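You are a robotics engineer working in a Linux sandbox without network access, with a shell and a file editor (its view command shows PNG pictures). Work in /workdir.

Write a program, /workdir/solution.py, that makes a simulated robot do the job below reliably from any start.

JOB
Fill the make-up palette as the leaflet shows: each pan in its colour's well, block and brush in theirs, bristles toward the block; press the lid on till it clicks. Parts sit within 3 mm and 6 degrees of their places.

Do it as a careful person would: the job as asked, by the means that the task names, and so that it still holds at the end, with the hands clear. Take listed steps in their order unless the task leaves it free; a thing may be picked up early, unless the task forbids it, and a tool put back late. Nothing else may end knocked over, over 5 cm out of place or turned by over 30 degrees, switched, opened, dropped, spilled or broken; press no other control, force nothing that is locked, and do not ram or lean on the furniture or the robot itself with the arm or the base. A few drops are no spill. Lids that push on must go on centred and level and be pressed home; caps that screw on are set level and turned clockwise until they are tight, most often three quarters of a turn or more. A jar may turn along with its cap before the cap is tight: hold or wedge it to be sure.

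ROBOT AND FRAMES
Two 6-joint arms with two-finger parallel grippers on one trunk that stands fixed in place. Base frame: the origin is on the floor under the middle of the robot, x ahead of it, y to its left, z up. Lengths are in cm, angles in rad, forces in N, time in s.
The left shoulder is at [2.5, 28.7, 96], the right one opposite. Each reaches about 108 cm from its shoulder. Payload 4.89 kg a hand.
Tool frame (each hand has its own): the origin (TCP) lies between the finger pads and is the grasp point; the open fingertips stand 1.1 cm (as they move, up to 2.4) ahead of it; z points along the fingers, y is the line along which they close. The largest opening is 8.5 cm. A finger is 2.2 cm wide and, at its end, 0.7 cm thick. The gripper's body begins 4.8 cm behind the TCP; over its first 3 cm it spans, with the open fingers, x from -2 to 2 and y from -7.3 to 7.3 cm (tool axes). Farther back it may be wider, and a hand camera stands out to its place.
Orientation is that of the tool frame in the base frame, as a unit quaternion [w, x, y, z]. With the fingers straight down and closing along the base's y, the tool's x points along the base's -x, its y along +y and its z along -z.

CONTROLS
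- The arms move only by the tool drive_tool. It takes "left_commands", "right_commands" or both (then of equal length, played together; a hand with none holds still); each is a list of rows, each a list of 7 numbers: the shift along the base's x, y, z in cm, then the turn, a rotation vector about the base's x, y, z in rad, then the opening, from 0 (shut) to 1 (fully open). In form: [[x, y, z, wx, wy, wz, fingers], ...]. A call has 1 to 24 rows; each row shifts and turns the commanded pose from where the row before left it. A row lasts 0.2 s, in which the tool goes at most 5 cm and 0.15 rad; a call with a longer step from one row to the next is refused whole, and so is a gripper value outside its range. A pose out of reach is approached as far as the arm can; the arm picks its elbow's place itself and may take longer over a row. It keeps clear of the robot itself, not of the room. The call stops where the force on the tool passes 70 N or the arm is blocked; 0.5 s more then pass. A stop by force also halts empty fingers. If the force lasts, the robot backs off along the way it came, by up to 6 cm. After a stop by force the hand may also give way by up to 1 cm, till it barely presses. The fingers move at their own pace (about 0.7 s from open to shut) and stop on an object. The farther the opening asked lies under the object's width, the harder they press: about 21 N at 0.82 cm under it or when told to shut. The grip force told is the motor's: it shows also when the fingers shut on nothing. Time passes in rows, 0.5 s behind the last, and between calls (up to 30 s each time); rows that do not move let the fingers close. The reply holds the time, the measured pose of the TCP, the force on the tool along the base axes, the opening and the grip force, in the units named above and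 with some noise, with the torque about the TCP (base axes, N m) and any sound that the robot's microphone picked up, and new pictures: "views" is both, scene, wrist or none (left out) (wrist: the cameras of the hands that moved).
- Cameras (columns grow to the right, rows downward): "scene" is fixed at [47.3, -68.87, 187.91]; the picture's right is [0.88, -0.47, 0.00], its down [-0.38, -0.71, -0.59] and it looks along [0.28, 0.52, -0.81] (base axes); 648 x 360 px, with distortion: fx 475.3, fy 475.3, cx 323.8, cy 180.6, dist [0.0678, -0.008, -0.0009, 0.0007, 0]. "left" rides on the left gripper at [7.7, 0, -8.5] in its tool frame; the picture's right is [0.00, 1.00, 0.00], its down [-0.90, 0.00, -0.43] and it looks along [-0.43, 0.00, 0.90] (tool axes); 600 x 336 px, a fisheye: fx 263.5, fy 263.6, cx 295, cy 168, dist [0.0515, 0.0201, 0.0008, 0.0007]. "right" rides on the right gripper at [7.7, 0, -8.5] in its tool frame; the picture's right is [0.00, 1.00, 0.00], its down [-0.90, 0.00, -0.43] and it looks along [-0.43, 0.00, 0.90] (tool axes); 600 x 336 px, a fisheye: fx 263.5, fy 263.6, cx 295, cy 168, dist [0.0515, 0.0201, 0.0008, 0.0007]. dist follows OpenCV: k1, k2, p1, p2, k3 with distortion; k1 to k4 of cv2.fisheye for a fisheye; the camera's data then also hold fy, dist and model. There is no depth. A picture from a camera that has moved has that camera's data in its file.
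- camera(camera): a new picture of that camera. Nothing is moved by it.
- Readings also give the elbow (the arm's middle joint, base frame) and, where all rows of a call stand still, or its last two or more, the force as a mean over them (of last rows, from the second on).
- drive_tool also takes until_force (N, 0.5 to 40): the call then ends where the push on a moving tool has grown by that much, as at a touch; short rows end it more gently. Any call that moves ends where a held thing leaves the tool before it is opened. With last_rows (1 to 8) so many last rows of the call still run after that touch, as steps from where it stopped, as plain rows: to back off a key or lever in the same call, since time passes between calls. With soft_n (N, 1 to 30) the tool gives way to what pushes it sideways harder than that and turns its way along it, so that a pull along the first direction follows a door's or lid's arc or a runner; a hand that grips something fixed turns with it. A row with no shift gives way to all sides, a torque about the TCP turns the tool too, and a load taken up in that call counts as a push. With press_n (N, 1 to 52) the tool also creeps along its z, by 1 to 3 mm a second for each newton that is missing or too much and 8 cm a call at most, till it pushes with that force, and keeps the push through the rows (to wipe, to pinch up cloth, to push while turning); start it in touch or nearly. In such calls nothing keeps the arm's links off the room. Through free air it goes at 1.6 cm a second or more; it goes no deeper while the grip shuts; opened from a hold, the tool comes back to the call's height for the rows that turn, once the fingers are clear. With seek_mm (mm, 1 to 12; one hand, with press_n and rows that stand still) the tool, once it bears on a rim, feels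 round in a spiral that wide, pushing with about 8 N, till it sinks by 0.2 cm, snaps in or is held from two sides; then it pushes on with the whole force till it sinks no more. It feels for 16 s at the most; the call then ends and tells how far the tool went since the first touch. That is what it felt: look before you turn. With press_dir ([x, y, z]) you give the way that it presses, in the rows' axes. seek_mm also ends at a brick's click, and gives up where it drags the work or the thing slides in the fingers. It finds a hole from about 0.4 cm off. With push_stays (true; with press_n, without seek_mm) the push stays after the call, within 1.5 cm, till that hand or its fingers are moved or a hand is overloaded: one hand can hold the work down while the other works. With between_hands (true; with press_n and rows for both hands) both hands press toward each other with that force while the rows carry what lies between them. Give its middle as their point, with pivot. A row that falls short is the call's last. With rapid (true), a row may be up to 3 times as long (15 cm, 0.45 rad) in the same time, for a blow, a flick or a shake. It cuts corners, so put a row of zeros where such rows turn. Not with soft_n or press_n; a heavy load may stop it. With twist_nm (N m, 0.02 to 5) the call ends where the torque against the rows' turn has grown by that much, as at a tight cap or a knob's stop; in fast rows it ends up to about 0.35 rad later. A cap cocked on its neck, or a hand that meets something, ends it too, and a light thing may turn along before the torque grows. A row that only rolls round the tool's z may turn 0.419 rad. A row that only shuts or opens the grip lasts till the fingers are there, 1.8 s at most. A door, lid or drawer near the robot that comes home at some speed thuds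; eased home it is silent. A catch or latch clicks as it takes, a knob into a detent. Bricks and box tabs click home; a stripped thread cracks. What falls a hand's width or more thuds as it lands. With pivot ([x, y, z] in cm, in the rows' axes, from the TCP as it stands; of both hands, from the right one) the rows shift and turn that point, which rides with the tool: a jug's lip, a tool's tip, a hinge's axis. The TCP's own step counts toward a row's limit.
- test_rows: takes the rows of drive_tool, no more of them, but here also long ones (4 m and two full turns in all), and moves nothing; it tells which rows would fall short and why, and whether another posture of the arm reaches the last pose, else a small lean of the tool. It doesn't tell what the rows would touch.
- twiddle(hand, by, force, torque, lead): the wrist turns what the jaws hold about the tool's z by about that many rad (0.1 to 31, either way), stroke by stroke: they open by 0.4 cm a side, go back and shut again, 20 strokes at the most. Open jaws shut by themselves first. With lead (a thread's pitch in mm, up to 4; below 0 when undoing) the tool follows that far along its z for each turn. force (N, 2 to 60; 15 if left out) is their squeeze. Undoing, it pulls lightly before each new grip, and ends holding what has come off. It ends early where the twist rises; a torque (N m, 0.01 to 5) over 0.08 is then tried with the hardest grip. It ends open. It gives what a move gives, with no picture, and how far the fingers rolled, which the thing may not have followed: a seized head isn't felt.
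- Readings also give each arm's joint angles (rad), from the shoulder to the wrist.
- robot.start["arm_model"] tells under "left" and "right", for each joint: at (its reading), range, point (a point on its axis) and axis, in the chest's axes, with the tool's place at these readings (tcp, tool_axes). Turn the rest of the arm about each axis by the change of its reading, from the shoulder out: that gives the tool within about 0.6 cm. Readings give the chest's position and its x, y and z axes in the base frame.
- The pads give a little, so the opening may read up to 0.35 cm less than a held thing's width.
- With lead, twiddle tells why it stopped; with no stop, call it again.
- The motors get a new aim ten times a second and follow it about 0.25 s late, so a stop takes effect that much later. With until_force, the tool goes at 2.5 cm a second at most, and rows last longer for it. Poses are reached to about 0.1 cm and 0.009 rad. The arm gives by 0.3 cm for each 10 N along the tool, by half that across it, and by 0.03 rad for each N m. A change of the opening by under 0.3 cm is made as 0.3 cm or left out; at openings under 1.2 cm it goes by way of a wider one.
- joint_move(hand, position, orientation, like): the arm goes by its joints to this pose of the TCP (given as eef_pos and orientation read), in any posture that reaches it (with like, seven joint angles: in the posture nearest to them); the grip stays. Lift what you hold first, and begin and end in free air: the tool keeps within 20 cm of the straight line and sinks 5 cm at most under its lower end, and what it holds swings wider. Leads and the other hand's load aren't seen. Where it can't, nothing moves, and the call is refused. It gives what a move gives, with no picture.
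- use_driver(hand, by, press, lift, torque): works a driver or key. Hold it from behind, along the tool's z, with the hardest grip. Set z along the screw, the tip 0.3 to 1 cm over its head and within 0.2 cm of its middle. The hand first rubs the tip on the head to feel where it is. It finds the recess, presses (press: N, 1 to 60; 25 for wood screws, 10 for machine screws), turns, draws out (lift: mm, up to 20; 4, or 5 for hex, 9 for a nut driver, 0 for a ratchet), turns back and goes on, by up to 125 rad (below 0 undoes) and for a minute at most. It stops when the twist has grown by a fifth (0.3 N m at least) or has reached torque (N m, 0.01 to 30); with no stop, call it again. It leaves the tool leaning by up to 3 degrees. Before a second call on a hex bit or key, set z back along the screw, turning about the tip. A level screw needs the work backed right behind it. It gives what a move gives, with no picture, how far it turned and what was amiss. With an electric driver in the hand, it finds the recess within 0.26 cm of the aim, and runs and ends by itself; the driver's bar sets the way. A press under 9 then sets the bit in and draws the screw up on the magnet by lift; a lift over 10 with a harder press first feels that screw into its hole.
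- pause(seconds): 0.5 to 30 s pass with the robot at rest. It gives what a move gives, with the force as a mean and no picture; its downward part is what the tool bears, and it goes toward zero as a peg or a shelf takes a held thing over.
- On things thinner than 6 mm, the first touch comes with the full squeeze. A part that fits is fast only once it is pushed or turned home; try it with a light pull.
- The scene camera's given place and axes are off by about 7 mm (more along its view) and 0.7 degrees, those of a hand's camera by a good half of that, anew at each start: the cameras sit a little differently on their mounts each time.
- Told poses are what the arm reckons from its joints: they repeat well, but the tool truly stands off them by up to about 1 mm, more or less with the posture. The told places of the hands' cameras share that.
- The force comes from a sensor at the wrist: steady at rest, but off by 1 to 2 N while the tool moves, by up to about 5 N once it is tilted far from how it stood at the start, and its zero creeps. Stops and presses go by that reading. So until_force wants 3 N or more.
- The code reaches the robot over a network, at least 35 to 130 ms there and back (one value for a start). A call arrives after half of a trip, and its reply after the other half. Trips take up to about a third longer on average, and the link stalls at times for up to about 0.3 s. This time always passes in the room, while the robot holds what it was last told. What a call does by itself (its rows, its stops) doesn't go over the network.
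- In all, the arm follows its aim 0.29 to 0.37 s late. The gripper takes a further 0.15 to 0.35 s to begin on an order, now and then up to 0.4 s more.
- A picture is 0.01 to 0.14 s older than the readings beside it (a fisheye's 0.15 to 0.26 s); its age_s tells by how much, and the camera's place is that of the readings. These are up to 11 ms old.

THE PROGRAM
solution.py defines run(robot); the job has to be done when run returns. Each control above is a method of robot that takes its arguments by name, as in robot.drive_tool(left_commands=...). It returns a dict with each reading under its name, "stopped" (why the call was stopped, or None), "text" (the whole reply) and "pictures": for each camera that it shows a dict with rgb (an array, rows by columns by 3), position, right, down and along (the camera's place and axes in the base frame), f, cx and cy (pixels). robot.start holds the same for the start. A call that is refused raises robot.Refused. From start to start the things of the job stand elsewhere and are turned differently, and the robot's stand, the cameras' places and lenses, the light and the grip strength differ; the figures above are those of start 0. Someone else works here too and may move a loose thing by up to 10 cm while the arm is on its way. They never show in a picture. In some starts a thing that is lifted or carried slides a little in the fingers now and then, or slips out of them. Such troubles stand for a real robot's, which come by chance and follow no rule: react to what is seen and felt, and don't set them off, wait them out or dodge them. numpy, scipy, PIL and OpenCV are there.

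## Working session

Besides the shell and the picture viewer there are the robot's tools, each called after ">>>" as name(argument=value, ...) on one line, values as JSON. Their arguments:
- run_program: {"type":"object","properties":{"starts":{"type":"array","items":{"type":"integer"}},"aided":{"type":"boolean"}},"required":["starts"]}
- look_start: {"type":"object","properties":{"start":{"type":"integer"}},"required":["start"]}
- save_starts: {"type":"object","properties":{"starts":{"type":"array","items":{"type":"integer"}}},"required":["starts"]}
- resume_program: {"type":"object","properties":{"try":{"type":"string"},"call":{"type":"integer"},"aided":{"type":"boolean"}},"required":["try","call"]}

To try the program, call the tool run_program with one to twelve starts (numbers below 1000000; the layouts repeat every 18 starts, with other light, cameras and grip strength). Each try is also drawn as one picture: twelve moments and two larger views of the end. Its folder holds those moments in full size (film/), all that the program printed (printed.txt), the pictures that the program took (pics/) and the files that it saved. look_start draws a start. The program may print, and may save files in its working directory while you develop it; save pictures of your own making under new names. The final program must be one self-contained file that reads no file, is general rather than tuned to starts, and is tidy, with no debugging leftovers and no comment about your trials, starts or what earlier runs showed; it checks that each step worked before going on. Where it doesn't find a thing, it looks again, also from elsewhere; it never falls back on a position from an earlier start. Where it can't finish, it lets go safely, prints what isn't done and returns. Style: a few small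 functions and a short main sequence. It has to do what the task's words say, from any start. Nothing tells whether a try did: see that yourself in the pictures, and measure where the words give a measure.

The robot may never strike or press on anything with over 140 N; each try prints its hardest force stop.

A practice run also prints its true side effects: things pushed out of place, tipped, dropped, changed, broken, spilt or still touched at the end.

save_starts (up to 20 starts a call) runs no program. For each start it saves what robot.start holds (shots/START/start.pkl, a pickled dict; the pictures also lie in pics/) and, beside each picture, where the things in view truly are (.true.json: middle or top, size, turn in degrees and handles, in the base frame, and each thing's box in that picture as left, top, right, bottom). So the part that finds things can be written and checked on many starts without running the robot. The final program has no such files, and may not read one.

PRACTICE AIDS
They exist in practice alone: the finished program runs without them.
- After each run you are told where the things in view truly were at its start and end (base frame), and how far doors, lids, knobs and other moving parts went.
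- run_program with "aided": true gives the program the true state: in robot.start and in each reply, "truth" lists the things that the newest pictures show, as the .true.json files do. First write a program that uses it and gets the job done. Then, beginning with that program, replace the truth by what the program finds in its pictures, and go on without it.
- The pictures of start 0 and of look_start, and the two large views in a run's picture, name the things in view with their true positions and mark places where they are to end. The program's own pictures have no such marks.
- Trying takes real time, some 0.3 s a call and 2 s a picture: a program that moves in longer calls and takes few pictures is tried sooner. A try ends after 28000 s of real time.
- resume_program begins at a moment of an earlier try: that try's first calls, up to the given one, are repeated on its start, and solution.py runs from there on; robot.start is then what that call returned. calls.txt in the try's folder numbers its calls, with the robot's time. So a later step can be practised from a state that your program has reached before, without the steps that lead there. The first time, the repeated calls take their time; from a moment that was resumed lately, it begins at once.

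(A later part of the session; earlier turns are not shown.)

>>> run_program(starts=[48,49,50,51,52,53,72,73,74,75,76,77], aided=true)

```text
start 48: the program ran to its end; ended at 556 s after 211 calls; force stops 0; side effects: none; picture: runs/019_start48/film.png
truly, at the start (base frame, cm): palette case middle [86.8, 13.7, 75.0], turned -92.0 degrees; white pan middle [75.3, -15.8, 75.0], turned -77.0 degrees; beige pan middle [81.0, 37.8, 75.0], turned -100.0 degrees; brown pan middle [85.8, -25.2, 74.6], turned -70.0 degrees; black pan middle [85.6, 41.4, 75.0], turned -168.0 degrees; yellow pan middle [81.1, 49.9, 74.6], turned 109.0 degrees; orange pan middle [82.1, -17.2, 75.0], turned 97.0 degrees; red pan middle [86.9, 33.2, 75.0], turned -81.0 degrees; pink pan middle [81.1, -9.2, 75.0], turned -100.0 degrees; green pan middle [88.6, -13.3, 75.0], turned 106.0 degrees; teal pan middle [81.1, 33.2, 75.0], turned -89.0 degrees; blue pan middle [74.2, 31.9, 75.0], turned 5.0 degrees; purple pan middle [75.3, -9.2, 75.0], turned -91.0 degrees; blending block middle [91.8, 36.5, 75.1], turned -84.0 degrees; lip brush middle [96.6, -8.3, 74.6], turned 5.0 degrees; palette lid middle [68.8, 14.0, 75.9], turned -89.0 degrees
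truly, at the end (base frame, cm): palette case middle [87.1, 14.0, 75.0], turned -92.0 degrees; white pan middle [91.7, 23.3, 75.4], turned -92.0 degrees; beige pan middle [91.6, 18.9, 75.4], turned 178.0 degrees; brown pan middle [91.5, 14.5, 75.4], turned -2.0 degrees; black pan middle [91.3, 10.1, 75.4], turned -92.0 degrees; yellow pan middle [87.3, 23.4, 75.4], turned 88.0 degrees; orange pan middle [87.2, 19.0, 75.4], turned 178.0 degrees; red pan middle [87.1, 14.6, 75.4], turned -92.0 degrees; pink pan middle [86.9, 10.3, 75.4], turned -92.0 degrees; green pan middle [83.0, 23.5, 75.4], turned 178.0 degrees; teal pan middle [82.8, 19.1, 75.4], turned -92.0 degrees; blue pan middle [82.7, 14.7, 75.4], turned -2.0 degrees; purple pan middle [82.6, 10.3, 75.4], turned -92.0 degrees; blending block middle [90.6, 5.4, 75.5], turned -92.0 degrees; lip brush middle [84.5, 5.5, 75.8], turned -92.0 degrees; palette lid middle [87.1, 14.0, 76.7], turned -92.0 degrees
The palette is filled and shut.

start 49: the program ran to its end; ended at 514 s after 189 calls; force stops 0; side effects: none; picture: runs/019_start49/film.png
truly, at the start (base frame, cm): palette case middle [90.0, 6.8, 75.0], turned -90.0 degrees; white pan middle [80.7, -29.6, 74.6], turned -120.0 degrees; beige pan middle [73.7, 41.4, 74.6], turned -12.0 degrees; brown pan middle [81.1, -20.8, 75.0], turned -76.0 degrees; black pan middle [86.9, 34.8, 75.0], turned -103.0 degrees; yellow pan middle [82.0, 42.2, 74.6], turned 139.0 degrees; orange pan middle [75.0, -23.2, 75.0], turned -107.0 degrees; red pan middle [86.1, 25.6, 75.0], turned 158.0 degrees; pink pan middle [81.1, -14.2, 75.0], turned -100.0 degrees; green pan middle [86.9, -14.2, 75.0], turned -79.0 degrees; teal pan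 middle [78.2, 27.1, 75.0], turned 149.0 degrees; blue pan middle [73.4, 28.5, 75.0], turned -80.0 degrees; purple pan middle [75.3, -14.2, 75.0], turned -91.0 degrees; blending block middle [91.8, 31.5, 75.1], turned -84.0 degrees; lip brush middle [91.8, -17.3, 75.0], turned -6.0 degrees; palette lid middle [68.7, 5.4, 75.9], turned -85.0 degrees
truly, at the end (base frame, cm): palette case middle [90.3, 7.2, 75.0], turned -91.0 degrees; white pan middle [94.9, 16.5, 75.4], turned -91.0 degrees; beige pan middle [94.8, 12.1, 75.4], turned -91.0 degrees; brown pan middle [94.7, 7.7, 75.4], turned -1.0 degrees; black pan middle [94.6, 3.3, 75.4], turned -91.0 degrees; yellow pan middle [90.5, 16.6, 75.4], turned 89.0 degrees; orange pan middle [90.4, 12.2, 75.4], turned -1.0 degrees; red pan middle [90.3, 7.8, 75.4], turned -91.0 degrees; pink pan middle [90.2, 3.4, 75.4], turned -91.0 degrees; green pan middle [86.1, 16.7, 75.4], turned -91.0 degrees; teal pan middle [86.0, 12.3, 75.4], turned 89.0 degrees; blue pan middle [85.9, 7.9, 75.4], turned -91.0 degrees; purple pan middle [85.8, 3.5, 75.4], turned -91.0 degrees; blending block middle [93.9, -1.5, 75.5], turned -91.0 degrees; lip brush middle [87.9, -1.3, 75.8], turned -91.0 degrees; palette lid middle [90.3, 7.2, 76.7], turned -91.0 degrees
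The palette is filled and shut.

start 50: the program ran to its end; ended at 695 s after 246 calls; force stops 0; side effects: none; picture: runs/019_start50/film.png
truly, at the start (base frame, cm): palette case middle [92.5, 11.3, 75.0], turned -90.0 degrees; white pan middle [90.0, -22.4, 74.6], turned -161.0 degrees; beige pan middle [86.1, 39.8, 75.0], turned -90.0 degrees; brown pan middle [81.5, -15.0, 75.0], turned -123.0 degrees; black pan middle [91.9, 39.8, 75.0], turned -103.0 degrees; yellow pan middle [86.5, 49.1, 74.6], turned 158.0 degrees; orange pan middle [91.9, -15.8, 75.0], turned -94.0 degrees; red pan middle [91.7, 31.1, 75.0], turned 111.0 degrees; pink pan middle [86.1, -9.2, 75.0], turned -100.0 degrees; green pan middle [91.9, -9.2, 75.0], turned -79.0 degrees; teal pan middle [85.9, 30.5, 75.0], turned -4.0 degrees; blue pan middle [79.1, 35.5, 75.0], turned -138.0 degrees; purple pan middle [80.3, -9.2, 75.0], turned -91.0 degrees; blending block middle [96.8, 36.5, 75.1], turned -84.0 degrees; lip brush middle [96.8, -12.3, 75.0], turned -6.0 degrees; palette lid middle [72.8, 12.6, 75.9], turned -94.0 degrees
truly, at the end (base frame, cm): palette case middle [92.6, 11.5, 75.0], turned -91.0 degrees; white pan middle [97.1, 20.9, 75.4], turned -1.0 degrees; beige pan middle [97.0, 16.5, 75.4], turned -91.0 degrees; brown pan middle [96.9, 12.1, 75.4], turned -91.0 degrees; black pan middle [96.9, 7.7, 75.4], turned -91.0 degrees; yellow pan middle [92.7, 20.9, 75.4], turned 179.0 degrees; orange pan middle [92.6, 16.5, 75.4], turned -1.0 degrees; red pan middle [92.6, 12.1, 75.4], turned 179.0 degrees; pink pan middle [92.5, 7.7, 75.4], turned -91.0 degrees; green pan middle [88.3, 21.0, 75.4], turned -91.0 degrees; teal pan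 middle [88.3, 16.6, 75.4], turned -91.0 degrees; blue pan middle [88.2, 12.2, 75.4], turned -1.0 degrees; purple pan middle [88.1, 7.8, 75.4], turned -91.0 degrees; blending block middle [96.2, 2.9, 75.5], turned -90.0 degrees; lip brush middle [90.2, 3.0, 75.8], turned -91.0 degrees; palette lid middle [92.6, 11.5, 76.7], turned -91.0 degrees
Once more: the fingers did not get round the white.
Once more: the fingers did not get round the white.
The palette is filled and shut.

start 51: the program ran to its end; ended at 675 s after 247 calls; force stops 0; side effects: none; picture: runs/019_start51/film.png
truly, at the start (base frame, cm): palette case middle [87.9, 20.7, 75.0], turned -87.0 degrees; white pan middle [75.9, -3.6, 75.0], turned 172.0 degrees; beige pan middle [77.4, 48.1, 75.0], turned -36.0 degrees; brown pan middle [80.3, -14.8, 74.6], turned 93.0 degrees; black pan middle [86.9, 49.8, 75.0], turned -103.0 degrees; yellow pan middle [71.8, 56.8, 74.6], turned -24.0 degrees; orange pan middle [86.1, -12.5, 74.6], turned 77.0 degrees; red pan middle [90.0, 44.2, 75.0], turned -30.0 degrees; pink pan middle [81.1, 0.8, 75.0], turned -100.0 degrees; green pan middle [99.6, -3.5, 74.6], turned -49.0 degrees; teal pan middle [84.7, 56.1, 74.6], turned -179.0 degrees; blue pan middle [75.3, 43.2, 75.0], turned -78.0 degrees; purple pan middle [75.3, 0.8, 75.0], turned -91.0 degrees; blending block middle [102.7, 47.8, 74.8], turned 178.0 degrees; lip brush middle [87.0, -1.5, 75.0], turned 157.0 degrees; palette lid middle [68.4, 23.1, 75.9], turned -86.0 degrees
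truly, at the end (base frame, cm): palette case middle [87.8, 20.8, 75.0], turned -87.0 degrees; white pan middle [91.7, 30.4, 75.4], turned -87.0 degrees; beige pan middle [91.9, 26.0, 75.4], turned -87.0 degrees; brown pan middle [92.2, 21.6, 75.4], turned 93.0 degrees; black pan middle [92.4, 17.2, 75.4], turned -86.0 degrees; yellow pan middle [87.3, 30.1, 75.4], turned -86.0 degrees; orange pan middle [87.6, 25.7, 75.4], turned -87.0 degrees; red pan middle [87.8, 21.4, 75.4], turned 3.0 degrees; pink pan middle [88.1, 16.9, 75.4], turned -87.0 degrees; green pan middle [82.9, 29.9, 75.4], turned 4.0 degrees; teal pan middle [83.2, 25.5, 75.4], turned 93.0 degrees; blue pan middle [83.4, 21.1, 75.4], turned -87.0 degrees; purple pan middle [83.7, 16.7, 75.4], turned -87.0 degrees; blending block middle [92.1, 12.4, 75.5], turned -177.0 degrees; lip brush middle [86.0, 12.0, 75.8], turned -87.0 degrees; palette lid middle [87.8, 20.8, 76.7], turned -87.0 degrees
Once more: the fingers did not get round the yellow.
Once more: the left hand was stopped: stopped in row 4 (left hand): the held thing left the tool; the commanded pose is now the measured one.
The palette is filled and shut.

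start 52: the program ran to its end; ended at 511 s after 189 calls; force stops 0; side effects: none; picture: runs/019_start52/film.png
truly, at the start (base frame, cm): palette case middle [89.5, 18.2, 75.0], turned -84.0 degrees; white pan middle [80.1, -9.1, 75.0], turned -59.0 degrees; beige pan middle [81.1, 44.8, 75.0], turned -90.0 degrees; brown pan middle [74.4, -18.0, 74.6], turned 87.0 degrees; black pan middle [86.9, 44.8, 75.0], turned -103.0 degrees; yellow pan middle [76.9, 54.3, 74.6], turned 39.0 degrees; orange pan middle [74.6, -12.3, 75.0], turned 47.0 degrees; red pan middle [86.0, 35.6, 75.0], turned -160.0 degrees; pink pan middle [81.1, -4.2, 75.0], turned -100.0 degrees; green pan middle [86.9, -4.2, 75.0], turned -79.0 degrees; teal pan middle [80.5, 35.8, 75.0], turned -70.0 degrees; blue pan middle [74.8, 36.6, 75.0], turned -145.0 degrees; purple pan middle [75.3, -4.2, 75.0], turned -91.0 degrees; blending block middle [91.8, 41.5, 75.1], turned -84.0 degrees; lip brush middle [91.8, -7.3, 75.0], turned -6.0 degrees; palette lid middle [70.4, 17.3, 75.9], turned -91.0 degrees
truly, at the end (base frame, cm): palette case middle [89.8, 18.7, 75.0], turned -85.0 degrees; white pan middle [93.3, 28.4, 75.4], turned 5.0 degrees; beige pan middle [93.7, 24.0, 75.4], turned -85.0 degrees; brown pan middle [94.1, 19.6, 75.4], turned -175.0 degrees; black pan middle [94.5, 15.2, 75.4], turned -85.0 degrees; yellow pan middle [89.0, 28.1, 75.4], turned 5.0 degrees; orange pan middle [89.3, 23.6, 75.4], turned -175.0 degrees; red pan middle [89.8, 19.3, 75.4], turned -85.0 degrees; pink pan middle [90.1, 14.9, 75.4], turned -85.0 degrees; green pan middle [84.6, 27.7, 75.4], turned -85.0 degrees; teal pan middle [85.0, 23.3, 75.4], turned 5.0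 degrees; blue pan middle [85.4, 18.9, 75.4], turned 95.0 degrees; purple pan middle [85.8, 14.5, 75.4], turned -85.0 degrees; blending block middle [94.3, 10.4, 75.5], turned -85.0 degrees; lip brush middle [88.2, 9.9, 75.8], turned -85.0 degrees; palette lid middle [89.8, 18.7, 76.7], turned -85.0 degrees
The palette is filled and shut.

start 53: the program ran to its end; ended at 650 s after 231 calls; force stops 0; side effects: none; picture: runs/019_start53/film.png
truly, at the start (base frame, cm): palette case middle [92.8, 10.2, 75.0], turned -86.0 degrees; white pan middle [80.3, -15.8, 75.0], turned -77.0 degrees; beige pan middle [85.1, 39.7, 75.0], turned -92.0 degrees; brown pan middle [87.3, -14.3, 75.0], turned 95.0 degrees; black pan middle [90.9, 39.5, 75.0], turned -105.0 degrees; yellow pan middle [79.3, 40.0, 75.0], turned -89.0 degrees; orange pan middle [85.9, -25.5, 74.6], turned 52.0 degrees; red pan middle [90.6, 32.9, 75.0], turned -84.0 degrees; pink pan middle [86.1, -9.2, 75.0], turned -100.0 degrees; green pan middle [92.8, -12.5, 75.0], turned 112.0 degrees; teal pan middle [85.9, 32.8, 75.0], turned 100.0 degrees; blue pan middle [79.0, 33.4, 75.0], turned -81.0 degrees; purple pan middle [80.3, -9.2, 75.0], turned -91.0 degrees; blending block middle [96.5, 31.9, 75.1], turned 85.0 degrees; lip brush middle [96.8, -12.3, 75.0], turned -6.0 degrees; palette lid middle [73.5, 11.6, 75.9], turned -90.0 degrees
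truly, at the end (base frame, cm): palette case middle [93.0, 10.9, 75.0], turned -85.0 degrees; white pan middle [96.6, 20.6, 75.4], turned -85.0 degrees; beige pan middle [96.9, 16.2, 75.4], turned -85.0 degrees; brown pan middle [97.3, 11.8, 75.4], turned 95.0 degrees; black pan middle [97.6, 7.4, 75.4], turned -85.0 degrees; yellow pan middle [92.2, 20.2, 75.4], turned -85.0 degrees; orange pan middle [92.6, 15.8, 75.4], turned 95.0 degrees; red pan middle [92.9, 11.4, 75.4], turned -85.0 degrees; pink pan middle [93.3, 7.0, 75.4], turned -85.0 degrees; green pan middle [87.9, 19.8, 75.4], turned 95.0 degrees; teal pan middle [88.2, 15.5, 75.4], turned 95.0 degrees; blue pan middle [88.6, 11.1, 75.4], turned -85.0 degrees; purple pan middle [88.9, 6.7, 75.4], turned -85.0 degrees; blending block middle [97.5, 2.6, 75.5], turned 95.0 degrees; lip brush middle [91.5, 2.1, 75.8], turned -85.0 degrees; palette lid middle [93.0, 10.9, 76.7], turned -85.0 degrees
Once more: the left hand was stopped: stopped in row 10 (left hand): the held thing left the tool; the commanded pose is now the measured one.
Once more: the teal slipped out.
The palette is filled and shut.

start 72: the program ran to its end; ended at 993 s after 372 calls; force stops 0; side effects: none; picture: runs/019_start72/film.png
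truly, at the start (base frame, cm): palette case middle [94.5, 7.3, 75.0], turned -91.0 degrees; white pan middle [84.6, -30.4, 74.6], turned 143.0 degrees; beige pan middle [81.2, 44.2, 74.6], turned -21.0 degrees; brown pan middle [79.4, -29.9, 74.6], turned -173.0 degrees; black pan middle [91.9, 34.8, 75.0], turned -103.0 degrees; yellow pan middle [79.0, 36.5, 75.0], turned 167.0 degrees; orange pan middle [89.9, -30.3, 74.6], turned -83.0 degrees; red pan middle [90.2, 28.7, 75.0], turned -170.0 degrees; pink pan middle [86.1, -14.2, 75.0], turned -100.0 degrees; green pan middle [91.0, -14.9, 75.0], turned 160.0 degrees; teal pan middle [85.0, 28.1, 75.0], turned 99.0 degrees; blue pan middle [75.7, 41.9, 74.6], turned 95.0 degrees; purple pan middle [80.3, -14.2, 75.0], turned -91.0 degrees; blending block middle [97.2, 27.1, 75.1], turned -35.0 degrees; lip brush middle [96.8, -17.3, 75.0], turned -6.0 degrees; palette lid middle [73.9, 7.7, 75.9], turned -93.0 degrees
truly, at the end (base frame, cm): palette case middle [75.3, 6.9, 75.0], turned -91.0 degrees; white pan middle [79.8, 16.2, 75.4], turned 179.0 degrees; beige pan middle [79.8, 11.8, 75.4], turned -1.0 degrees; brown pan middle [79.7, 7.5, 75.4], turned 179.0 degrees; black pan middle [79.6, 3.1, 75.4], turned -91.0 degrees; yellow pan middle [75.4, 16.3, 75.4], turned 179.0 degrees; orange pan middle [75.4, 11.9, 75.4], turned -1.0 degrees; red pan middle [75.3, 7.5, 75.4], turned 179.0 degrees; pink pan middle [75.3, 3.1, 75.4], turned -91.0 degrees; green pan middle [71.0, 16.4, 75.4], turned 179.0 degrees; teal pan middle [71.0, 12.0, 75.4], turned 89.0 degrees; blue pan middle [70.9, 7.6, 75.4], turned -1.0 degrees; purple pan middle [70.9, 3.2, 75.4], turned -91.0 degrees; blending block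 middle [79.2, -1.7, 76.1], turned -1.0 degrees; lip brush middle [72.9, -1.6, 75.8], turned 89.0 degrees; palette lid middle [74.1, 7.7, 77.1], turned -93.0 degrees
Once more: the right hand was stopped: stopped in row 16 (right hand): the held thing left the tool; the commanded pose is now the measured one.
Once more: the lid does not go in.
Once more: the case is not to be seen.
Once more: the case is not to be seen.
Once more: the case is not to be seen.
Once more: the case is not to be seen.
Once more: the case is not to be seen.
Once more: the case is not to be seen.
Once more: the case is not to be seen.
Not in place: lid

start 73: the program ran to its end; ended at 633 s after 223 calls; force stops 0; side effects: none; picture: runs/019_start73/film.png
truly, at the start (base frame, cm): palette case middle [86.7, 0.9, 75.0], turned -89.0 degrees; white pan middle [75.3, -25.8, 75.0], turned -77.0 degrees; beige pan middle [80.5, 39.3, 74.6], turned -44.0 degrees; brown pan middle [84.2, -33.0, 74.6], turned 25.0 degrees; black pan middle [86.9, 29.8, 75.0], turned -103.0 degrees; yellow pan middle [77.1, 28.8, 75.0], turned 93.0 degrees; orange pan middle [82.5, -26.1, 75.0], turned 159.0 degrees; red pan middle [87.8, 21.0, 75.0], turned 12.0 degrees; pink pan middle [81.1, -19.2, 75.0], turned -100.0 degrees; green pan middle [101.6, -23.3, 74.6], turned 88.0 degrees; teal pan middle [81.1, 23.2, 75.0], turned -89.0 degrees; blue pan middle [75.3, 23.2, 75.0], turned -78.0 degrees; purple pan middle [75.3, -19.2, 75.0], turned -91.0 degrees; blending block middle [91.8, 26.5, 75.1], turned -84.0 degrees; lip brush middle [91.8, -22.3, 75.0], turned -6.0 degrees; palette lid middle [68.5, 3.2, 75.9], turned -95.0 degrees
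truly, at the end (base frame, cm): palette case middle [86.9, 1.3, 75.0], turned -90.0 degrees; white pan middle [91.2, 10.7, 75.4], turned 0.0 degrees; beige pan middle [91.2, 6.3, 75.4], turned -90.0 degrees; brown pan middle [91.2, 1.9, 75.4], turned 90.0 degrees; black pan middle [91.3, -2.5, 75.4], turned -90.0 degrees; yellow pan middle [86.8, 10.7, 75.4], turned 90.0 degrees; orange pan middle [86.8, 6.3, 75.4], turned -179.0 degrees; red pan middle [86.9, 1.9, 75.4], turned 90.0 degrees; pink pan middle [86.9, -2.5, 75.4], turned -90.0 degrees; green pan middle [82.4, 10.6, 75.4], turned 91.0 degrees; teal pan middle [82.4, 6.2, 75.4], turned -90.0 degrees; blue pan middle [82.4, 1.8, 75.4], turned -90.0 degrees; purple pan middle [82.5, -2.6, 75.4], turned -90.0 degrees; blending block middle [90.7, -7.3, 75.5], turned -90.0 degrees; lip brush middle [84.7, -7.3, 75.8], turned -89.0 degrees; palette lid middle [86.9, 1.3, 76.7], turned -90.0 degrees
Once more: the left hand was stopped: stopped in row 5 (left hand): the held thing left the tool; the commanded pose is now the measured one.
The palette is filled and shut.

start 74: the program ran to its end; ended at 581 s after 214 calls; force stops 0; side effects: none; picture: runs/019_start74/film.png
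truly, at the start (base frame, cm): palette case middle [88.0, 10.4, 75.0], turned 89.0 degrees; white pan middle [86.0, -18.5, 75.0], turned 9.0 degrees; beige pan middle [80.8, 46.8, 74.6], turned -88.0 degrees; brown pan middle [81.5, -18.7, 75.0], turned -88.0 degrees; black pan middle [86.9, 39.8, 75.0], turned -103.0 degrees; yellow pan middle [75.3, 39.8, 75.0], turned -87.0 degrees; orange pan middle [76.7, -24.1, 74.6], turned -91.0 degrees; red pan middle [88.7, 26.4, 74.6], turned 24.0 degrees; pink pan middle [81.1, -9.2, 75.0], turned -100.0 degrees; green pan middle [99.8, -14.2, 74.6], turned -121.0 degrees; teal pan middle [77.3, 34.4, 75.0], turned -57.0 degrees; blue pan middle [70.7, 46.2, 74.6], turned 53.0 degrees; purple pan middle [75.3, -9.2, 75.0], turned -91.0 degrees; blending block middle [100.4, 37.7, 74.8], turned 101.0 degrees; lip brush middle [92.4, -8.8, 75.0], turned -40.0 degrees; palette lid middle [69.5, 13.8, 75.9], turned -87.0 degrees
truly, at the end (base frame, cm): palette case middle [88.1, 10.7, 75.0], turned 89.0 degrees; white pan middle [83.6, 1.4, 75.4], turned 179.0 degrees; beige pan middle [83.7, 5.8, 75.4], turned 89.0 degrees; brown pan middle [83.8, 10.2, 75.4], turned -91.0 degrees; black pan middle [83.8, 14.6, 75.4], turned -91.0 degrees; yellow pan middle [88.0, 1.3, 75.4], turned -91.0 degrees; orange pan middle [88.1, 5.7, 75.4], turned -91.0 degrees; red pan middle [88.1, 10.1, 75.4], turned 89.0 degrees; pink pan middle [88.2, 14.5, 75.4], turned -91.0 degrees; green pan middle [92.4, 1.3, 75.4], turned 179.0 degrees; teal pan middle [92.4, 5.7, 75.4], turned -91.0 degrees; blue pan middle [92.5, 10.0, 75.4], turned 89.0 degrees; purple pan middle [92.6, 14.4, 75.4], turned -91.0 degrees; blending block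 middle [84.5, 19.4, 75.5], turned 179.0 degrees; lip brush middle [90.7, 19.3, 75.8], turned 89.0 degrees; palette lid middle [88.1, 10.7, 76.7], turned -91.0 degrees
The palette is filled and shut.

start 75: the program ran to its end; ended at 557 s after 216 calls; force stops 0; side effects: none; picture: runs/019_start75/film.png
truly, at the start (base frame, cm): palette case middle [88.6, 13.1, 75.0], turned -93.0 degrees; white pan middle [74.7, -14.0, 75.0], turned -76.0 degrees; beige pan middle [81.6, 49.2, 74.6], turned -172.0 degrees; brown pan middle [84.8, -23.4, 74.6], turned 154.0 degrees; black pan middle [84.8, 39.4, 75.0], turned -136.0 degrees; yellow pan middle [73.6, 41.5, 75.0], turned 19.0 degrees; orange pan middle [78.9, -25.8, 74.6], turned 45.0 degrees; red pan middle [86.9, 33.2, 75.0], turned -81.0 degrees; pink pan middle [81.1, -9.2, 75.0], turned -100.0 degrees; green pan middle [96.8, -3.7, 74.6], turned -150.0 degrees; teal pan middle [81.1, 33.2, 75.0], turned -89.0 degrees; blue pan middle [75.3, 33.2, 75.0], turned -78.0 degrees; purple pan middle [75.3, -9.2, 75.0], turned -91.0 degrees; blending block middle [92.3, 31.1, 75.1], turned 90.0 degrees; lip brush middle [97.6, -12.0, 74.6], turned 175.0 degrees; palette lid middle [68.4, 13.5, 75.9], turned -83.0 degrees
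truly, at the end (base frame, cm): palette case middle [88.7, 13.5, 75.0], turned -92.0 degrees; white pan middle [93.5, 22.7, 75.4], turned -92.0 degrees; beige pan middle [93.3, 18.3, 75.4], turned 178.0 degrees; brown pan middle [93.1, 13.9, 75.4], turned 178.0 degrees; black pan middle [92.9, 9.6, 75.4], turned 178.0 degrees; yellow pan middle [89.1, 22.9, 75.4], turned -2.0 degrees; orange pan middle [88.9, 18.5, 75.4], turned 88.0 degrees; red pan middle [88.7, 14.1, 75.4], turned -92.0 degrees; pink pan middle [88.6, 9.8, 75.4], turned -92.0 degrees; green pan middle [84.7, 23.0, 75.4], turned -92.0 degrees; teal pan middle [84.5, 18.7, 75.4], turned -92.0 degrees; blue pan middle [84.3, 14.3, 75.4], turned -92.0 degrees; purple pan middle [84.2, 9.9, 75.4], turned -92.0 degrees; blending block middle [92.2, 4.8, 75.5], turned 88.0 degrees; lip brush middle [86.1, 5.0, 75.8], turned -92.0 degrees; palette lid middle [88.7, 13.5, 76.7], turned -92.0 degrees
The palette is filled and shut.

start 76: the program ran to its end; ended at 589 s after 217 calls; force stops 0; side effects: none; picture: runs/019_start76/film.png
truly, at the start (base frame, cm): palette case middle [87.6, 22.3, 75.0], turned -88.0 degrees; white pan middle [86.8, -10.7, 75.0], turned 13.0 degrees; beige pan middle [81.1, 49.8, 75.0], turned -90.0 degrees; brown pan middle [77.4, -11.6, 75.6], turned 176.0 degrees; black pan middle [84.4, 56.8, 74.6], turned -49.0 degrees; yellow pan middle [73.8, 50.9, 75.0], turned 49.0 degrees; orange pan middle [88.7, -0.2, 75.0], turned -113.0 degrees; red pan middle [89.8, 41.1, 75.0], turned -88.0 degrees; pink pan middle [80.2, -4.9, 75.0], turned -10.0 degrees; green pan middle [101.9, -4.3, 74.6], turned -73.0 degrees; teal pan middle [81.1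, 43.2, 75.0], turned -89.0 degrees; blue pan middle [75.0, 41.0, 75.0], turned -81.0 degrees; purple pan middle [80.2, -10.6, 75.0], turned -2.0 degrees; blending block middle [92.7, 47.4, 75.1], turned -175.0 degrees; lip brush middle [83.3, 5.8, 75.0], turned 84.0 degrees; palette lid middle [67.8, 24.6, 75.9], turned -90.0 degrees
truly, at the end (base frame, cm): palette case middle [87.9, 22.8, 75.0], turned -88.0 degrees; white pan middle [92.0, 32.3, 75.4], turned 2.0 degrees; beige pan middle [92.1, 27.9, 75.4], turned -88.0 degrees; brown pan middle [92.3, 23.5, 75.4], turned -178.0 degrees; black pan middle [92.4, 19.1, 75.4], turned 2.0 degrees; yellow pan middle [87.6, 32.1, 75.4], turned -88.0 degrees; orange pan middle [87.7, 27.7, 75.4], turned -88.0 degrees; red pan middle [87.9, 23.3, 75.4], turned -178.0 degrees; pink pan middle [88.0, 18.9, 75.4], turned 2.0 degrees; green pan middle [83.2, 32.0, 75.4], turned 2.0 degrees; teal pan middle [83.3, 27.6, 75.4], turned -88.0 degrees; blue pan middle [83.5, 23.2, 75.4], turned -178.0 degrees; purple pan middle [83.7, 18.8, 75.4], turned 2.0 degrees; blending block middle [92.0, 14.3, 75.5], turned -178.0 degrees; lip brush middle [85.9, 14.1, 75.8], turned -88.0 degrees; palette lid middle [87.9, 22.8, 76.7], turned -88.0 degrees
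Once more: the lid is not where it was.
The palette is filled and shut.

start 77: the program ran to its end; ended at 490 s after 192 calls; force stops 0; side effects: none; picture: runs/019_start77/film.png
truly, at the start (base frame, cm): palette case middle [93.2, 13.9, 75.0], turned -86.0 degrees; white pan middle [85.5, -15.3, 75.0], turned -71.0 degrees; beige pan middle [86.3, 41.6, 75.0], turned 32.0 degrees; brown pan middle [80.5, -25.7, 74.6], turned 165.0 degrees; black pan middle [91.3, 39.8, 75.0], turned -103.0 degrees; yellow pan middle [76.3, 48.9, 74.6], turned -178.0 degrees; orange pan middle [80.3, -16.7, 75.0], turned -160.0 degrees; red pan middle [91.2, 33.2, 75.0], turned -81.0 degrees; pink pan middle [86.1, -9.2, 75.0], turned -100.0 degrees; green pan middle [91.9, -9.2, 75.0], turned -79.0 degrees; teal pan middle [86.1, 32.7, 75.0], turned -30.0 degrees; blue pan middle [79.6, 33.3, 75.0], turned -78.0 degrees; purple pan middle [80.3, -9.2, 75.0], turned -91.0 degrees; blending block middle [106.9, 37.1, 74.8], turned 167.0 degrees; lip brush middle [98.0, -8.7, 75.0], turned -163.0 degrees; palette lid middle [73.8, 12.9, 75.9], turned -94.0 degrees
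truly, at the end (base frame, cm): palette case middle [93.4, 14.3, 75.0], turned -87.0 degrees; white pan middle [97.4, 23.9, 75.4], turned 3.0 degrees; beige pan middle [97.6, 19.5, 75.4], turned 93.0 degrees; brown pan middle [97.8, 15.1, 75.4], turned -177.0 degrees; black pan middle [98.0, 10.7, 75.4], turned -87.0 degrees; yellow pan middle [93.0, 23.7, 75.4], turned -177.0 degrees; orange pan middle [93.2, 19.3, 75.4], turned -87.0 degrees; red pan middle [93.4, 14.9, 75.4], turned -87.0 degrees; pink pan middle [93.6, 10.5, 75.4], turned -88.0 degrees; green pan middle [88.6, 23.5, 75.4], turned -87.0 degrees; teal pan middle [88.8, 19.1, 75.4], turned 3.0 degrees; blue pan middle [89.0, 14.7, 75.4], turned -87.0 degrees; purple pan middle [89.3, 10.3, 75.4], turned -87.0 degrees; blending block middle [97.6, 5.9, 75.5], turned -177.0 degrees; lip brush middle [91.5, 5.6, 75.8], turned -87.0 degrees; palette lid middle [93.4, 14.3, 76.7], turned -87.0 degrees
The palette is filled and shut.
```

```bash
cd /workdir; python3 lg.py '019_start72'; python3 lg.py '019_start50' '!'; python3 lg.py '019_start51' '!'; python3 lg.py '019_start53' '!'
```

```text
== runs/019_start72/log.txt
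 [survey]
28 78s black L30/-14>-1c1.3 i0.49 i0.07
40 138s brown R0/7>-30c2.9 relay -white i0.01
50 162s brown L25/-30>0c1.1 i0.5 i0.1
62 192s beige L20/-20>0c0.9 i0.57 i0.08
73 219s white R0/-37>-30c2.5 relay -orange i-0.01
83 243s white L15/-30>0c0.6 i0.57 i0.4 i0.06
98 286s pink L20/-10>0c0.6 h0.69/-0.26 i0.76 i0.29 i0.01
111 314s red L10/10>0c0.6 h0.08/-0. i0.45 i0.38 i0.4 h0.44/-0.18 i0.47 i0.41 i0.44 h0.92/-0.38 i0.9 i0.4 i0.04
140 391s orange R-0/7>31c2.3 relay i0.04
150 416s orange L10/-59>1c0.7 i0.06
160 440s yellow L20/-13>1c4.4 i0.07
169 464s purple L10/-1>1c0.4 h0.58/-0.3 i1.07 i0.29 i0.29
182 491s blue L0/94>1c0.8 i0.06
191 514s teal L-0/9>1c0.4 h0.64/-0.19 i0.76 i0.39 i0.02
204 541s green L30/-21>1c1.5 i0.06
213 562s brush R30/84>1c1.6 g1.01 !right hand was stopped: stopped in row 16 (right hand): held thing lef [survey] sits* purple 1.00 0.46 13.0 -purple
231 612s purple L7/1>-29c3.6 relay i0.
241 666s purple L5/-29>1c0.5 i0.05
250 685s brush R25/91>31c7.8w relay g7.22 h0.53/0.07 i-0.01
260 715s brush L20/-59>1c1.1 -brush g1.21 i0.02
270 739s brush R10/30>121c3.3w ROLL-58 -brush g7.22 i-0.14
280 765s brush R20/31>1c1.1 g1.01 i0.06
289 787s block L35/-35>1c3.3 g3.55 h0.93/0.3 i0.07
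302 820s lid L30/-93>-89c2.0 g1.01 case:0.78/-0.69,-0. i0.45 i0.31 press0.31 press-0.01 !short left [ 0.88 -0.08  1.71] [ 0.5  0.5 -0. ] [-89.  30.  -0.] [94.6 case:0.97/-0.8,-0.13 i0.24 i0.22 press0.21 press0.17 !short left [ 1.01 -0.03  1.84] [ 0.4  0.7 -0.2] [-89.  30.  -0.] [94.4 case:0.91/-0.72,-0.09 i0.68 h0.82/-1.23 i0.32 i0.15 press0.07 press0.05 !short left [ 1.02 -0.02  1.84] [-0.2  0.7 -0.8] [-93.  30.  -0.] [73.9 !lid does not go in case:0.52/-0.28,-0.37 case:0.50/-0.2,-0.42 case:0.50/-0.34,-0.4 case:0.47/-0.41,-0.18 case:0.44/-0.29,-0.45 !case is not to be seen case:0.45/-0.29,-0.4 case:0.50/-0.22,-0.4 case:0.47/-0.34,-0.41 case:0.41/-0.05,-0.31 case:0.47/-0.28,-0.36 !case is not to be seen case:0.50/-0.25,-0.38 case:0.50/-0.31,-0.39 case:0.49/-0.34,-0.33 case:0.45/-0.16,-0.3 case:0.52/-0.32,-0.36 !case is not to be seen case:0.52/-0.29,-0.44 case:0.47/-0.2,-0.37 case:0.48/-0.28,-0.38 case:0.47/-0.15,-0.28 case:0.49/-0.3,-0.35 !case is not to be seen case:0.48/-0.3,-0.37 case:0.48/-0.17,-0.43 case:0.42/-0.25,-0.39 case:0.52/-0.23,-0.31 case:0.48/-0.25,-0.39 !case is not to be seen case:0.46/-0.28,-0.33 case:0.50/-0.21,-0.44 case:0.48/-0.3,-0.34 case:0.49/-0.2,-0.28 case:0.50/-0.29,-0.39 !case is not to be seen case:0.45/-0.31,-0.4 case:0.50/-0.2,-0.38 case:0.47/-0.31,-0.36 case:0.47/-0.22,-0.28 case:0.53/-0.3,-0.35 !case is not to be seen
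end 371 989s
== runs/019_start50/log.txt
56 170s white R0/89>60c3.9[tw-20 ro0] relay g3.6 !fingers did not get round white [survey]
73 219s white R0/-93>60c3.9[tw-20 ro0] relay g3.53 !fingers did not get round white [survey]
233 660s lid L10/-94>-91c1.0 g0.99 i0.23 i0.16 !HEARD snap press0.05
== runs/019_start51/log.txt
108 298s yellow L15/155>3c1.3 down-0.49 !fingers did not get round yellow [survey] sits* purple 0.82 0.59 10.6
217 591s lid L0/-86>-87c0.8 g1.01 !left hand was stopped: stopped in row 4 (left hand): held thing left t [survey]
233 633s lid L0/-85>-87c0.8 g1.01 i0.29 i0.29 !HEARD snap press0.16
== runs/019_start53/log.txt
56 169s white L15/14>4c0.9 g2.8 !left hand was stopped: stopped in row 10 (left hand): held thing left  [survey] -white
163 451s teal L0/10>5c0.4 g2.8 !teal slipped out [survey] sits* pink 0.96 0.13 5.1
220 623s lid L10/-90>-85c1.0 g0.99 i0.13 !HEARD snap press0.01
```

View /workdir/runs/019_start72/film.png

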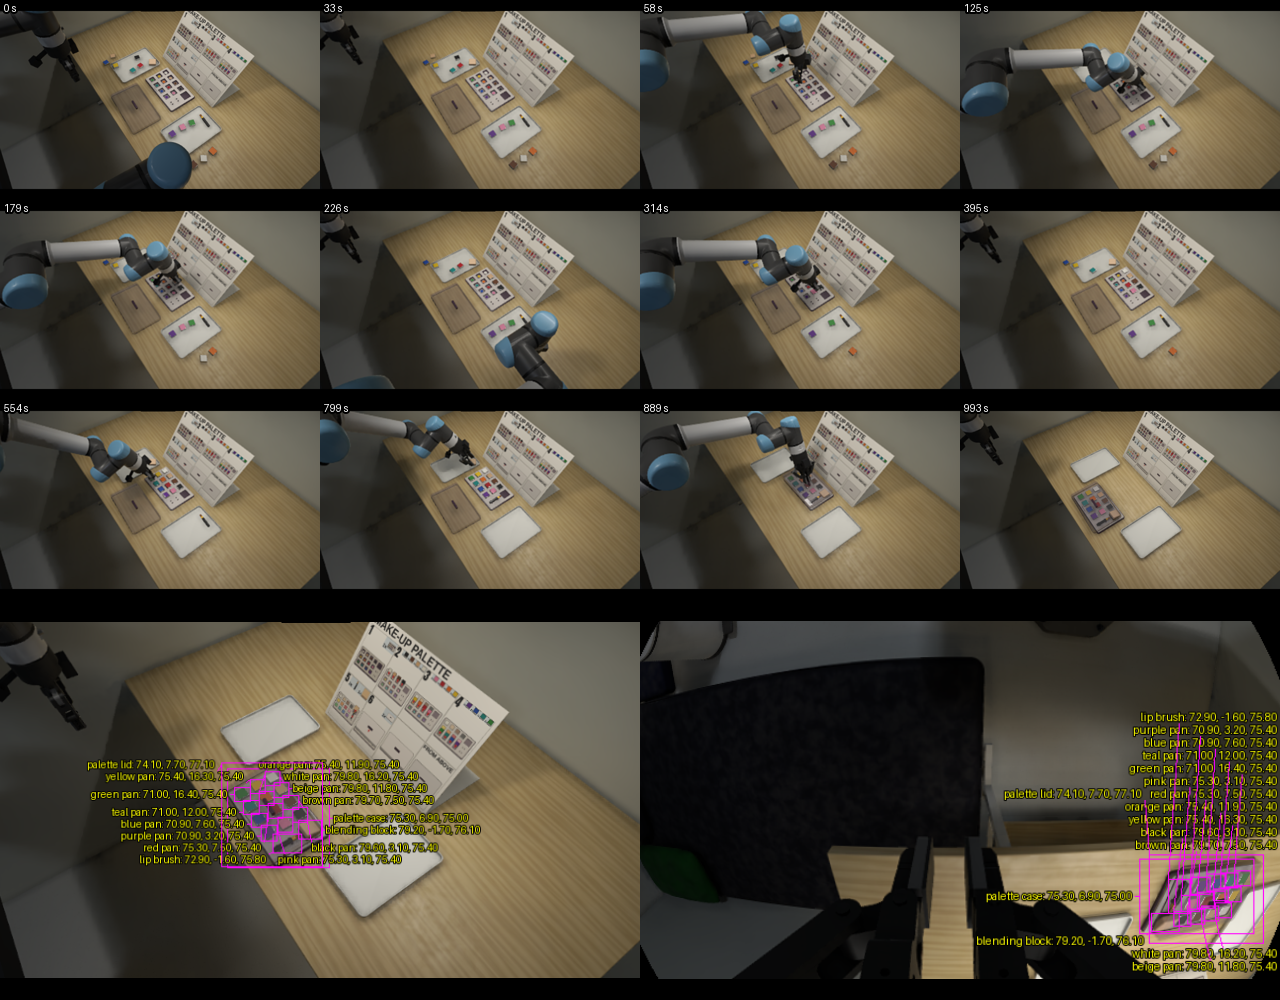

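```bash
cd /workdir; awk '$1>=286 && $1<=336' runs/019_start72/log.txt | cut -c1-190; cat tl.py | head -60; cat vw.py
```

```text
287  784s  in [0.01 0.03 0.06] [-0.   0.  -0.1] True [-0.5, -1.3, 1.7]
289  787s  follow case 0.97 [0.01 0.   0.  ] [0. 0. 0.] E[0.14 0.06 0.12] -0
289  787s  sits brush 0.95 0.04 0.1 [1] [0.04 0.01 0.  ] [ 0.   0.  -0.1] E[0.04 0.03 0.12] 180 tilt180
289  787s MOVE block L35/-35>1c3.3
291  795s  part block 0.69 [97.05 27.18 74.52] yaw -34.1 lean 0 E[-0.15  0.08  0.17] 1
291  795s  aim [-0.08 -0.07  0.  ] [0.  0.  0.9] room 0.60
293  799s  down [ 0.01 -0.06 -0.04] [ 0.1 -0.1  0.3] False [2.2, -0.9, 0.0]
294  800s  gap 3.55 9.6 [1.9, -0.6, 1.7]
295  803s  follow case 0.93 [-0.04 -0.06  0.  ] [ 0.   0.  -0.2] E[0.08 0.1  0.12] -0
295  803s  held 0.93 [0.3  0.08 0.  ] [-0. -1. -0.] E[0.05 0.11 0.1 ] -0 gap 3.55
297  808s  in [ 0.04 -0.05  0.07] [ 0.  -0.1  0. ] True [2.2, 0.0, 2.4]
299  811s  follow case 1.00 [-0.03 -0.09  0.  ] [ 0.   0.  -0.1] E[-0.01  0.13  0.12] -1
299  811s  sits block 0.75 0.05 0.3 [1] [ 0.04 -0.03  0.  ] [0.  0.  0.3] E[-0.04  0.16  0.07] 0
300  813s  follow case 0.95 [0.02 0.02 0.  ] [0.  0.  0.2] E[0.02 0.11 0.12] -0
301  816s  follow case 0.97 [0.01 0.   0.  ] [0. 0. 0.] E[0.02 0.1  0.12] -0
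302  820s  follow case 0.98 [-0.03 -0.01  0.  ] [0.  0.  0.1] E[0.01 0.14 0.12] -0
302  820s  sits black 0.99 0.05 1.4 [1, 1, 1] [ 0.03 -0.04  0.02] [-1.3  0.4 -0.1] E[0.06 0.16 0.07] -0
302  820s  sits brown 0.99 0.08 1.5 [1, 1, 1] [ 0.06 -0.03  0.04] [-1.2 -0.9 -0.6] E[0.01 0.16 0.07] -0
302  820s  sits beige 0.97 0.10 1.5 [1, 1, 1] [ 0.02  0.   -0.1 ] [-1.5  0.2 -0.6] E[-0.04  0.16  0.07] -0
302  820s  sits white 0.84 0.04 1.4 [0, 1, 1] [ 0.   -0.02 -0.03] [0.  1.4 1. ] E[-0.09  0.16  0.07] -0
302  820s  sits pink 0.95 0.14 3.1 [1, 1, 1] [ 0.09  0.05 -0.1 ] [ 1.7 -2.6 -1.7] E[-0.04  0.11  0.07] -0
302  820s  sits red 1.00 0.06 0.4 [1, 1, 1] [0.04 0.02 0.03] [ 0.2 -0.4 -0. ] E[-0.09  0.11  0.07] -0
302  820s  sits orange 1.00 0.05 1.0 [1, 1, 1] [0.03 0.03 0.03] [ 0.  -1.  -0.4] E[-0.04  0.11  0.07] -0
302  820s  sits yellow 0.94 0.05 1.6 [1, 1, 1] [-0.01  0.05 -0.  ] [-0.4 -1.6 -0.2] E[-0.09  0.11  0.07] -0
302  820s  sits purple 0.99 0.08 1.1 [1, 1, 1] [-0.05 -0.02  0.05] [1.1 0.2 0.1] E[-0.04  0.06  0.07] -0
302  820s  sits blue 1.00 0.04 1.0 [1, 1, 1] [-0.03  0.01  0.02] [ 1.  -0.   0.5] E[-0.09  0.06  0.07] -0
302  820s  sits teal 1.00 0.03 0.7 [1, 1, 1] [0.01 0.03 0.01] [ 0.5 -0.5  0. ] E[-0.04  0.06  0.07] 1
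302  820s  sits green 0.99 0.04 1.4 [1, 1, 1] [0.01 0.03 0.03] [ 1.3 -0.4  0.2] E[-0.09  0.16  0.07] 1
302  820s  sits brush 0.88 0.02 1.3 [1, 1, 1] [0.02 0.01 0.  ] [-0.   1.3 -0.3] E[-0.11  0.08  0.12] 180 tilt180
302  820s  sits block 0.74 0.10 1.7 [0, 1, 1] [ 0.08 -0.06  0.02] [-0.  -1.7 -1. ] E[0.01 0.15 0.07] 1
302  820s MOVE lid L30/-93>-89c2.0
303  826s  follow lid 0.97 [0.05 0.01 0.  ] [0. 0. 0.] E[-0.09 -0.07  0.12] -0
303  826s  aim [0.05 0.01 0.  ] [0. 0. 0.] room 8.10
305  829s  down [ 0.03 -0.01 -0.07] [ 0.1  0.2 -0.1] False [1.3, -0.5, -1.2]
306  831s  gap 1.01 27.3 [0.9, 0.1, -0.3]
307  834s  follow case 0.78 [-0.69 -0.    0.  ] [0.  0.  0.1] E[0.   0.8  0.12] -0
307  834s  held 0.84 [-0.16  0.05  0.1 ] [ 0.1  0.3 -0.4] E[0.02 0.13 0.29] -1 gap 1.01
309  838s  in [ 0.08 -0.01  0.45] [-0.3  0.  -0.1] True [1.5, -1.7, 0.1]
311  844s  in [0.   0.04 0.31] [-0.3 -0.2  0.3] True [0.5, -1.3, -1.2]
312  847s  press [0.01 0.06 0.31] [-0.1 -0.1  0.1] False [-0.5, -2.0, 1.3]
313  851s  press [ 0.04  0.09 -0.01] [-0.5 -0.1 -0.2] False [-8.0, 2.3, 32.6]
314  853s short left [ 0.88 -0.08  1.71] [ 0.5  0.5 -0. ] [-89.  30.  -0.] [94.6  9.5 82.2]
315  855s  follow case 0.97 [-0.8  -0.13  0.  ] [0.  0.  0.4] E[-0.04  1.51  0.12] 0
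315  855s  held 0.88 [-0.06  0.01  0.28] [ 0.1 -1.1  0.1] E[0.   0.01 0.24] 0 gap 1.01
317  860s  in [ 0.01 -0.04  0.24] [-0.4 -0.3 -0. ] True [0.7, -0.6, 0.1]
319  866s  in [-0.01  0.05  0.22] [ 0.2  0.1 -0.1] True [0.9, -1.4, 0.5]
320  869s  press [0.   0.02 0.21] [ 0.1 -0.1 -0.1] False [1.0, -0.9, 1.9]
321  873s  press [0.01 0.04 0.17] [-0.4 -0.4 -0.1] False [-7.1, -1.6, 37.7]
322  875s short left [ 1.01 -0.03  1.84] [ 0.4  0.7 -0.2] [-89.  30.  -0.] [94.4 10.3 82.2]
323  877s  follow case 0.91 [-0.72 -0.09  0.  ] [0.  0.  0.2] E[-0.15  2.22  0.12] 0
323  877s  held 0.86 [0.07 0.01 0.3 ] [ 0.1 -2.2  0.2] E[ 0.03 -0.13  0.63] 0 tilt2 gap 1.01
325  881s  in [0.03 0.07 0.68] [-0.4 -0.2  0.3] True [0.4, 0.1, -0.3]
325  881s  held 0.82 [-1.23  0.02  0.33] [-0.1 -2.   0.2] E[0.02 0.58 2.17] -1 tilt3 gap 1.01
327  884s  in [ 0.03 -0.03  0.32] [ 0.4  0.1 -0.1] True [1.3, -1.4, -1.8]
329  890s  in [-0.01  0.    0.15] [ 0.4 -0.  -0. ] True [1.1, -0.4, -2.5]
330  894s  press [0.03 0.01 0.07] [-0.4 -0.2  0. ] False [1.4, -0.2, -0.7]
331  897s  press [0.04 0.01 0.05] [-0.6 -0.4 -0. ] False [-3.9, 0.7, 32.6]
332  899s short left [ 1.02 -0.02  1.84] [-0.2  0.7 -0.8] [-93.  30.  -0.] [73.9  8.3 82.6]
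336  906s TROUBLE the lid does not go in
import sys,pickle,glob,numpy as np,cv2
from PIL import Image
G={}
def build():
    return '\n\n'.join(open(f).read() for f in sorted(glob.glob('/workdir/src/[a-z]_*.py'))+['/workdir/src/dev.py'])
exec(compile(build(),'built.py','exec'),globals())
open('/workdir/built.py','w').write(build())
def toolpose(r,side):
    w,x,y,z=r[side+'_orientation']; return frame(r[side+'_eef_pos'],Rotation.from_quat([x,y,z,w]).as_matrix())
def mk(r,side=None,mount=np.eye(4),white=200):
    side=side or list(r['pictures'])[0]
    if side=='scene': return View(r['pictures'][side])
    return View(r['pictures'][side],mount,white,toolpose(r,side),r[side+'_finger_gap'])
def data(s): return pickle.load(open(f'/workdir/data/v{s}.pkl','rb'))
def truth(V):
    T={}
    for r in V.values():
        for t in r['truth']: T[t['name'].replace(' pan','').replace('palette ','').replace('blending ','').replace('lip ','').replace(' refill','')]=t
    return T
def sheet(ims,n,f='tmp/sheet.png'):
    ims=[np.clip(i,0,255).astype(np.uint8) for i in ims]; ims=[np.dstack([i]*3) if i.ndim==2 else i for i in ims]
    while len(ims)%n: ims.append(np.zeros_like(ims[0]))
    Image.fromarray(np.vstack([np.hstack(ims[i:i+n]) for i in range(0,len(ims),n)])).save('/workdir/'+f)
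np.set_printoptions(suppress=True,linewidth=200)

def mkc(r,c):
    side=list(r['pictures'])[0]; return mk(r,side,c[side],c['w'+side])
def tpose(T,n):
    t=T[n]; p=flat(*t['centre'][:2],t['foot_top_z'][0],t['yaw'])
    return p@flat(0,-1.1,0,90) if n=='brush' else p
from rp import *
ROWS=pickle.load(open('/workdir/data/views.pkl','rb'))
def V(r): return View({**r['lens'],'rgb':np.array(Image.open(r['lens']['file']).convert('RGB'))},r['mount'],r['white'],r['tool'],r['gap'])
def tcase(r):
    t=r['T']['case']; return flat(*t['centre'][:2],r['h'],t['yaw'])
def tseated(r):
    c=tcase(r); out=set()
    for n in PARTS:
        t=r['T'].get(n)
        if t and np.linalg.norm(apply(c@flat(*SEAT[n]),(1.1*(n=='brush'),0,SIZE[n][2]/2))-t['centre'])<.4: out.add(n)
    return out
def row(run,n): return next(r for r in ROWS if r['run']==run and r['n']==n)
```

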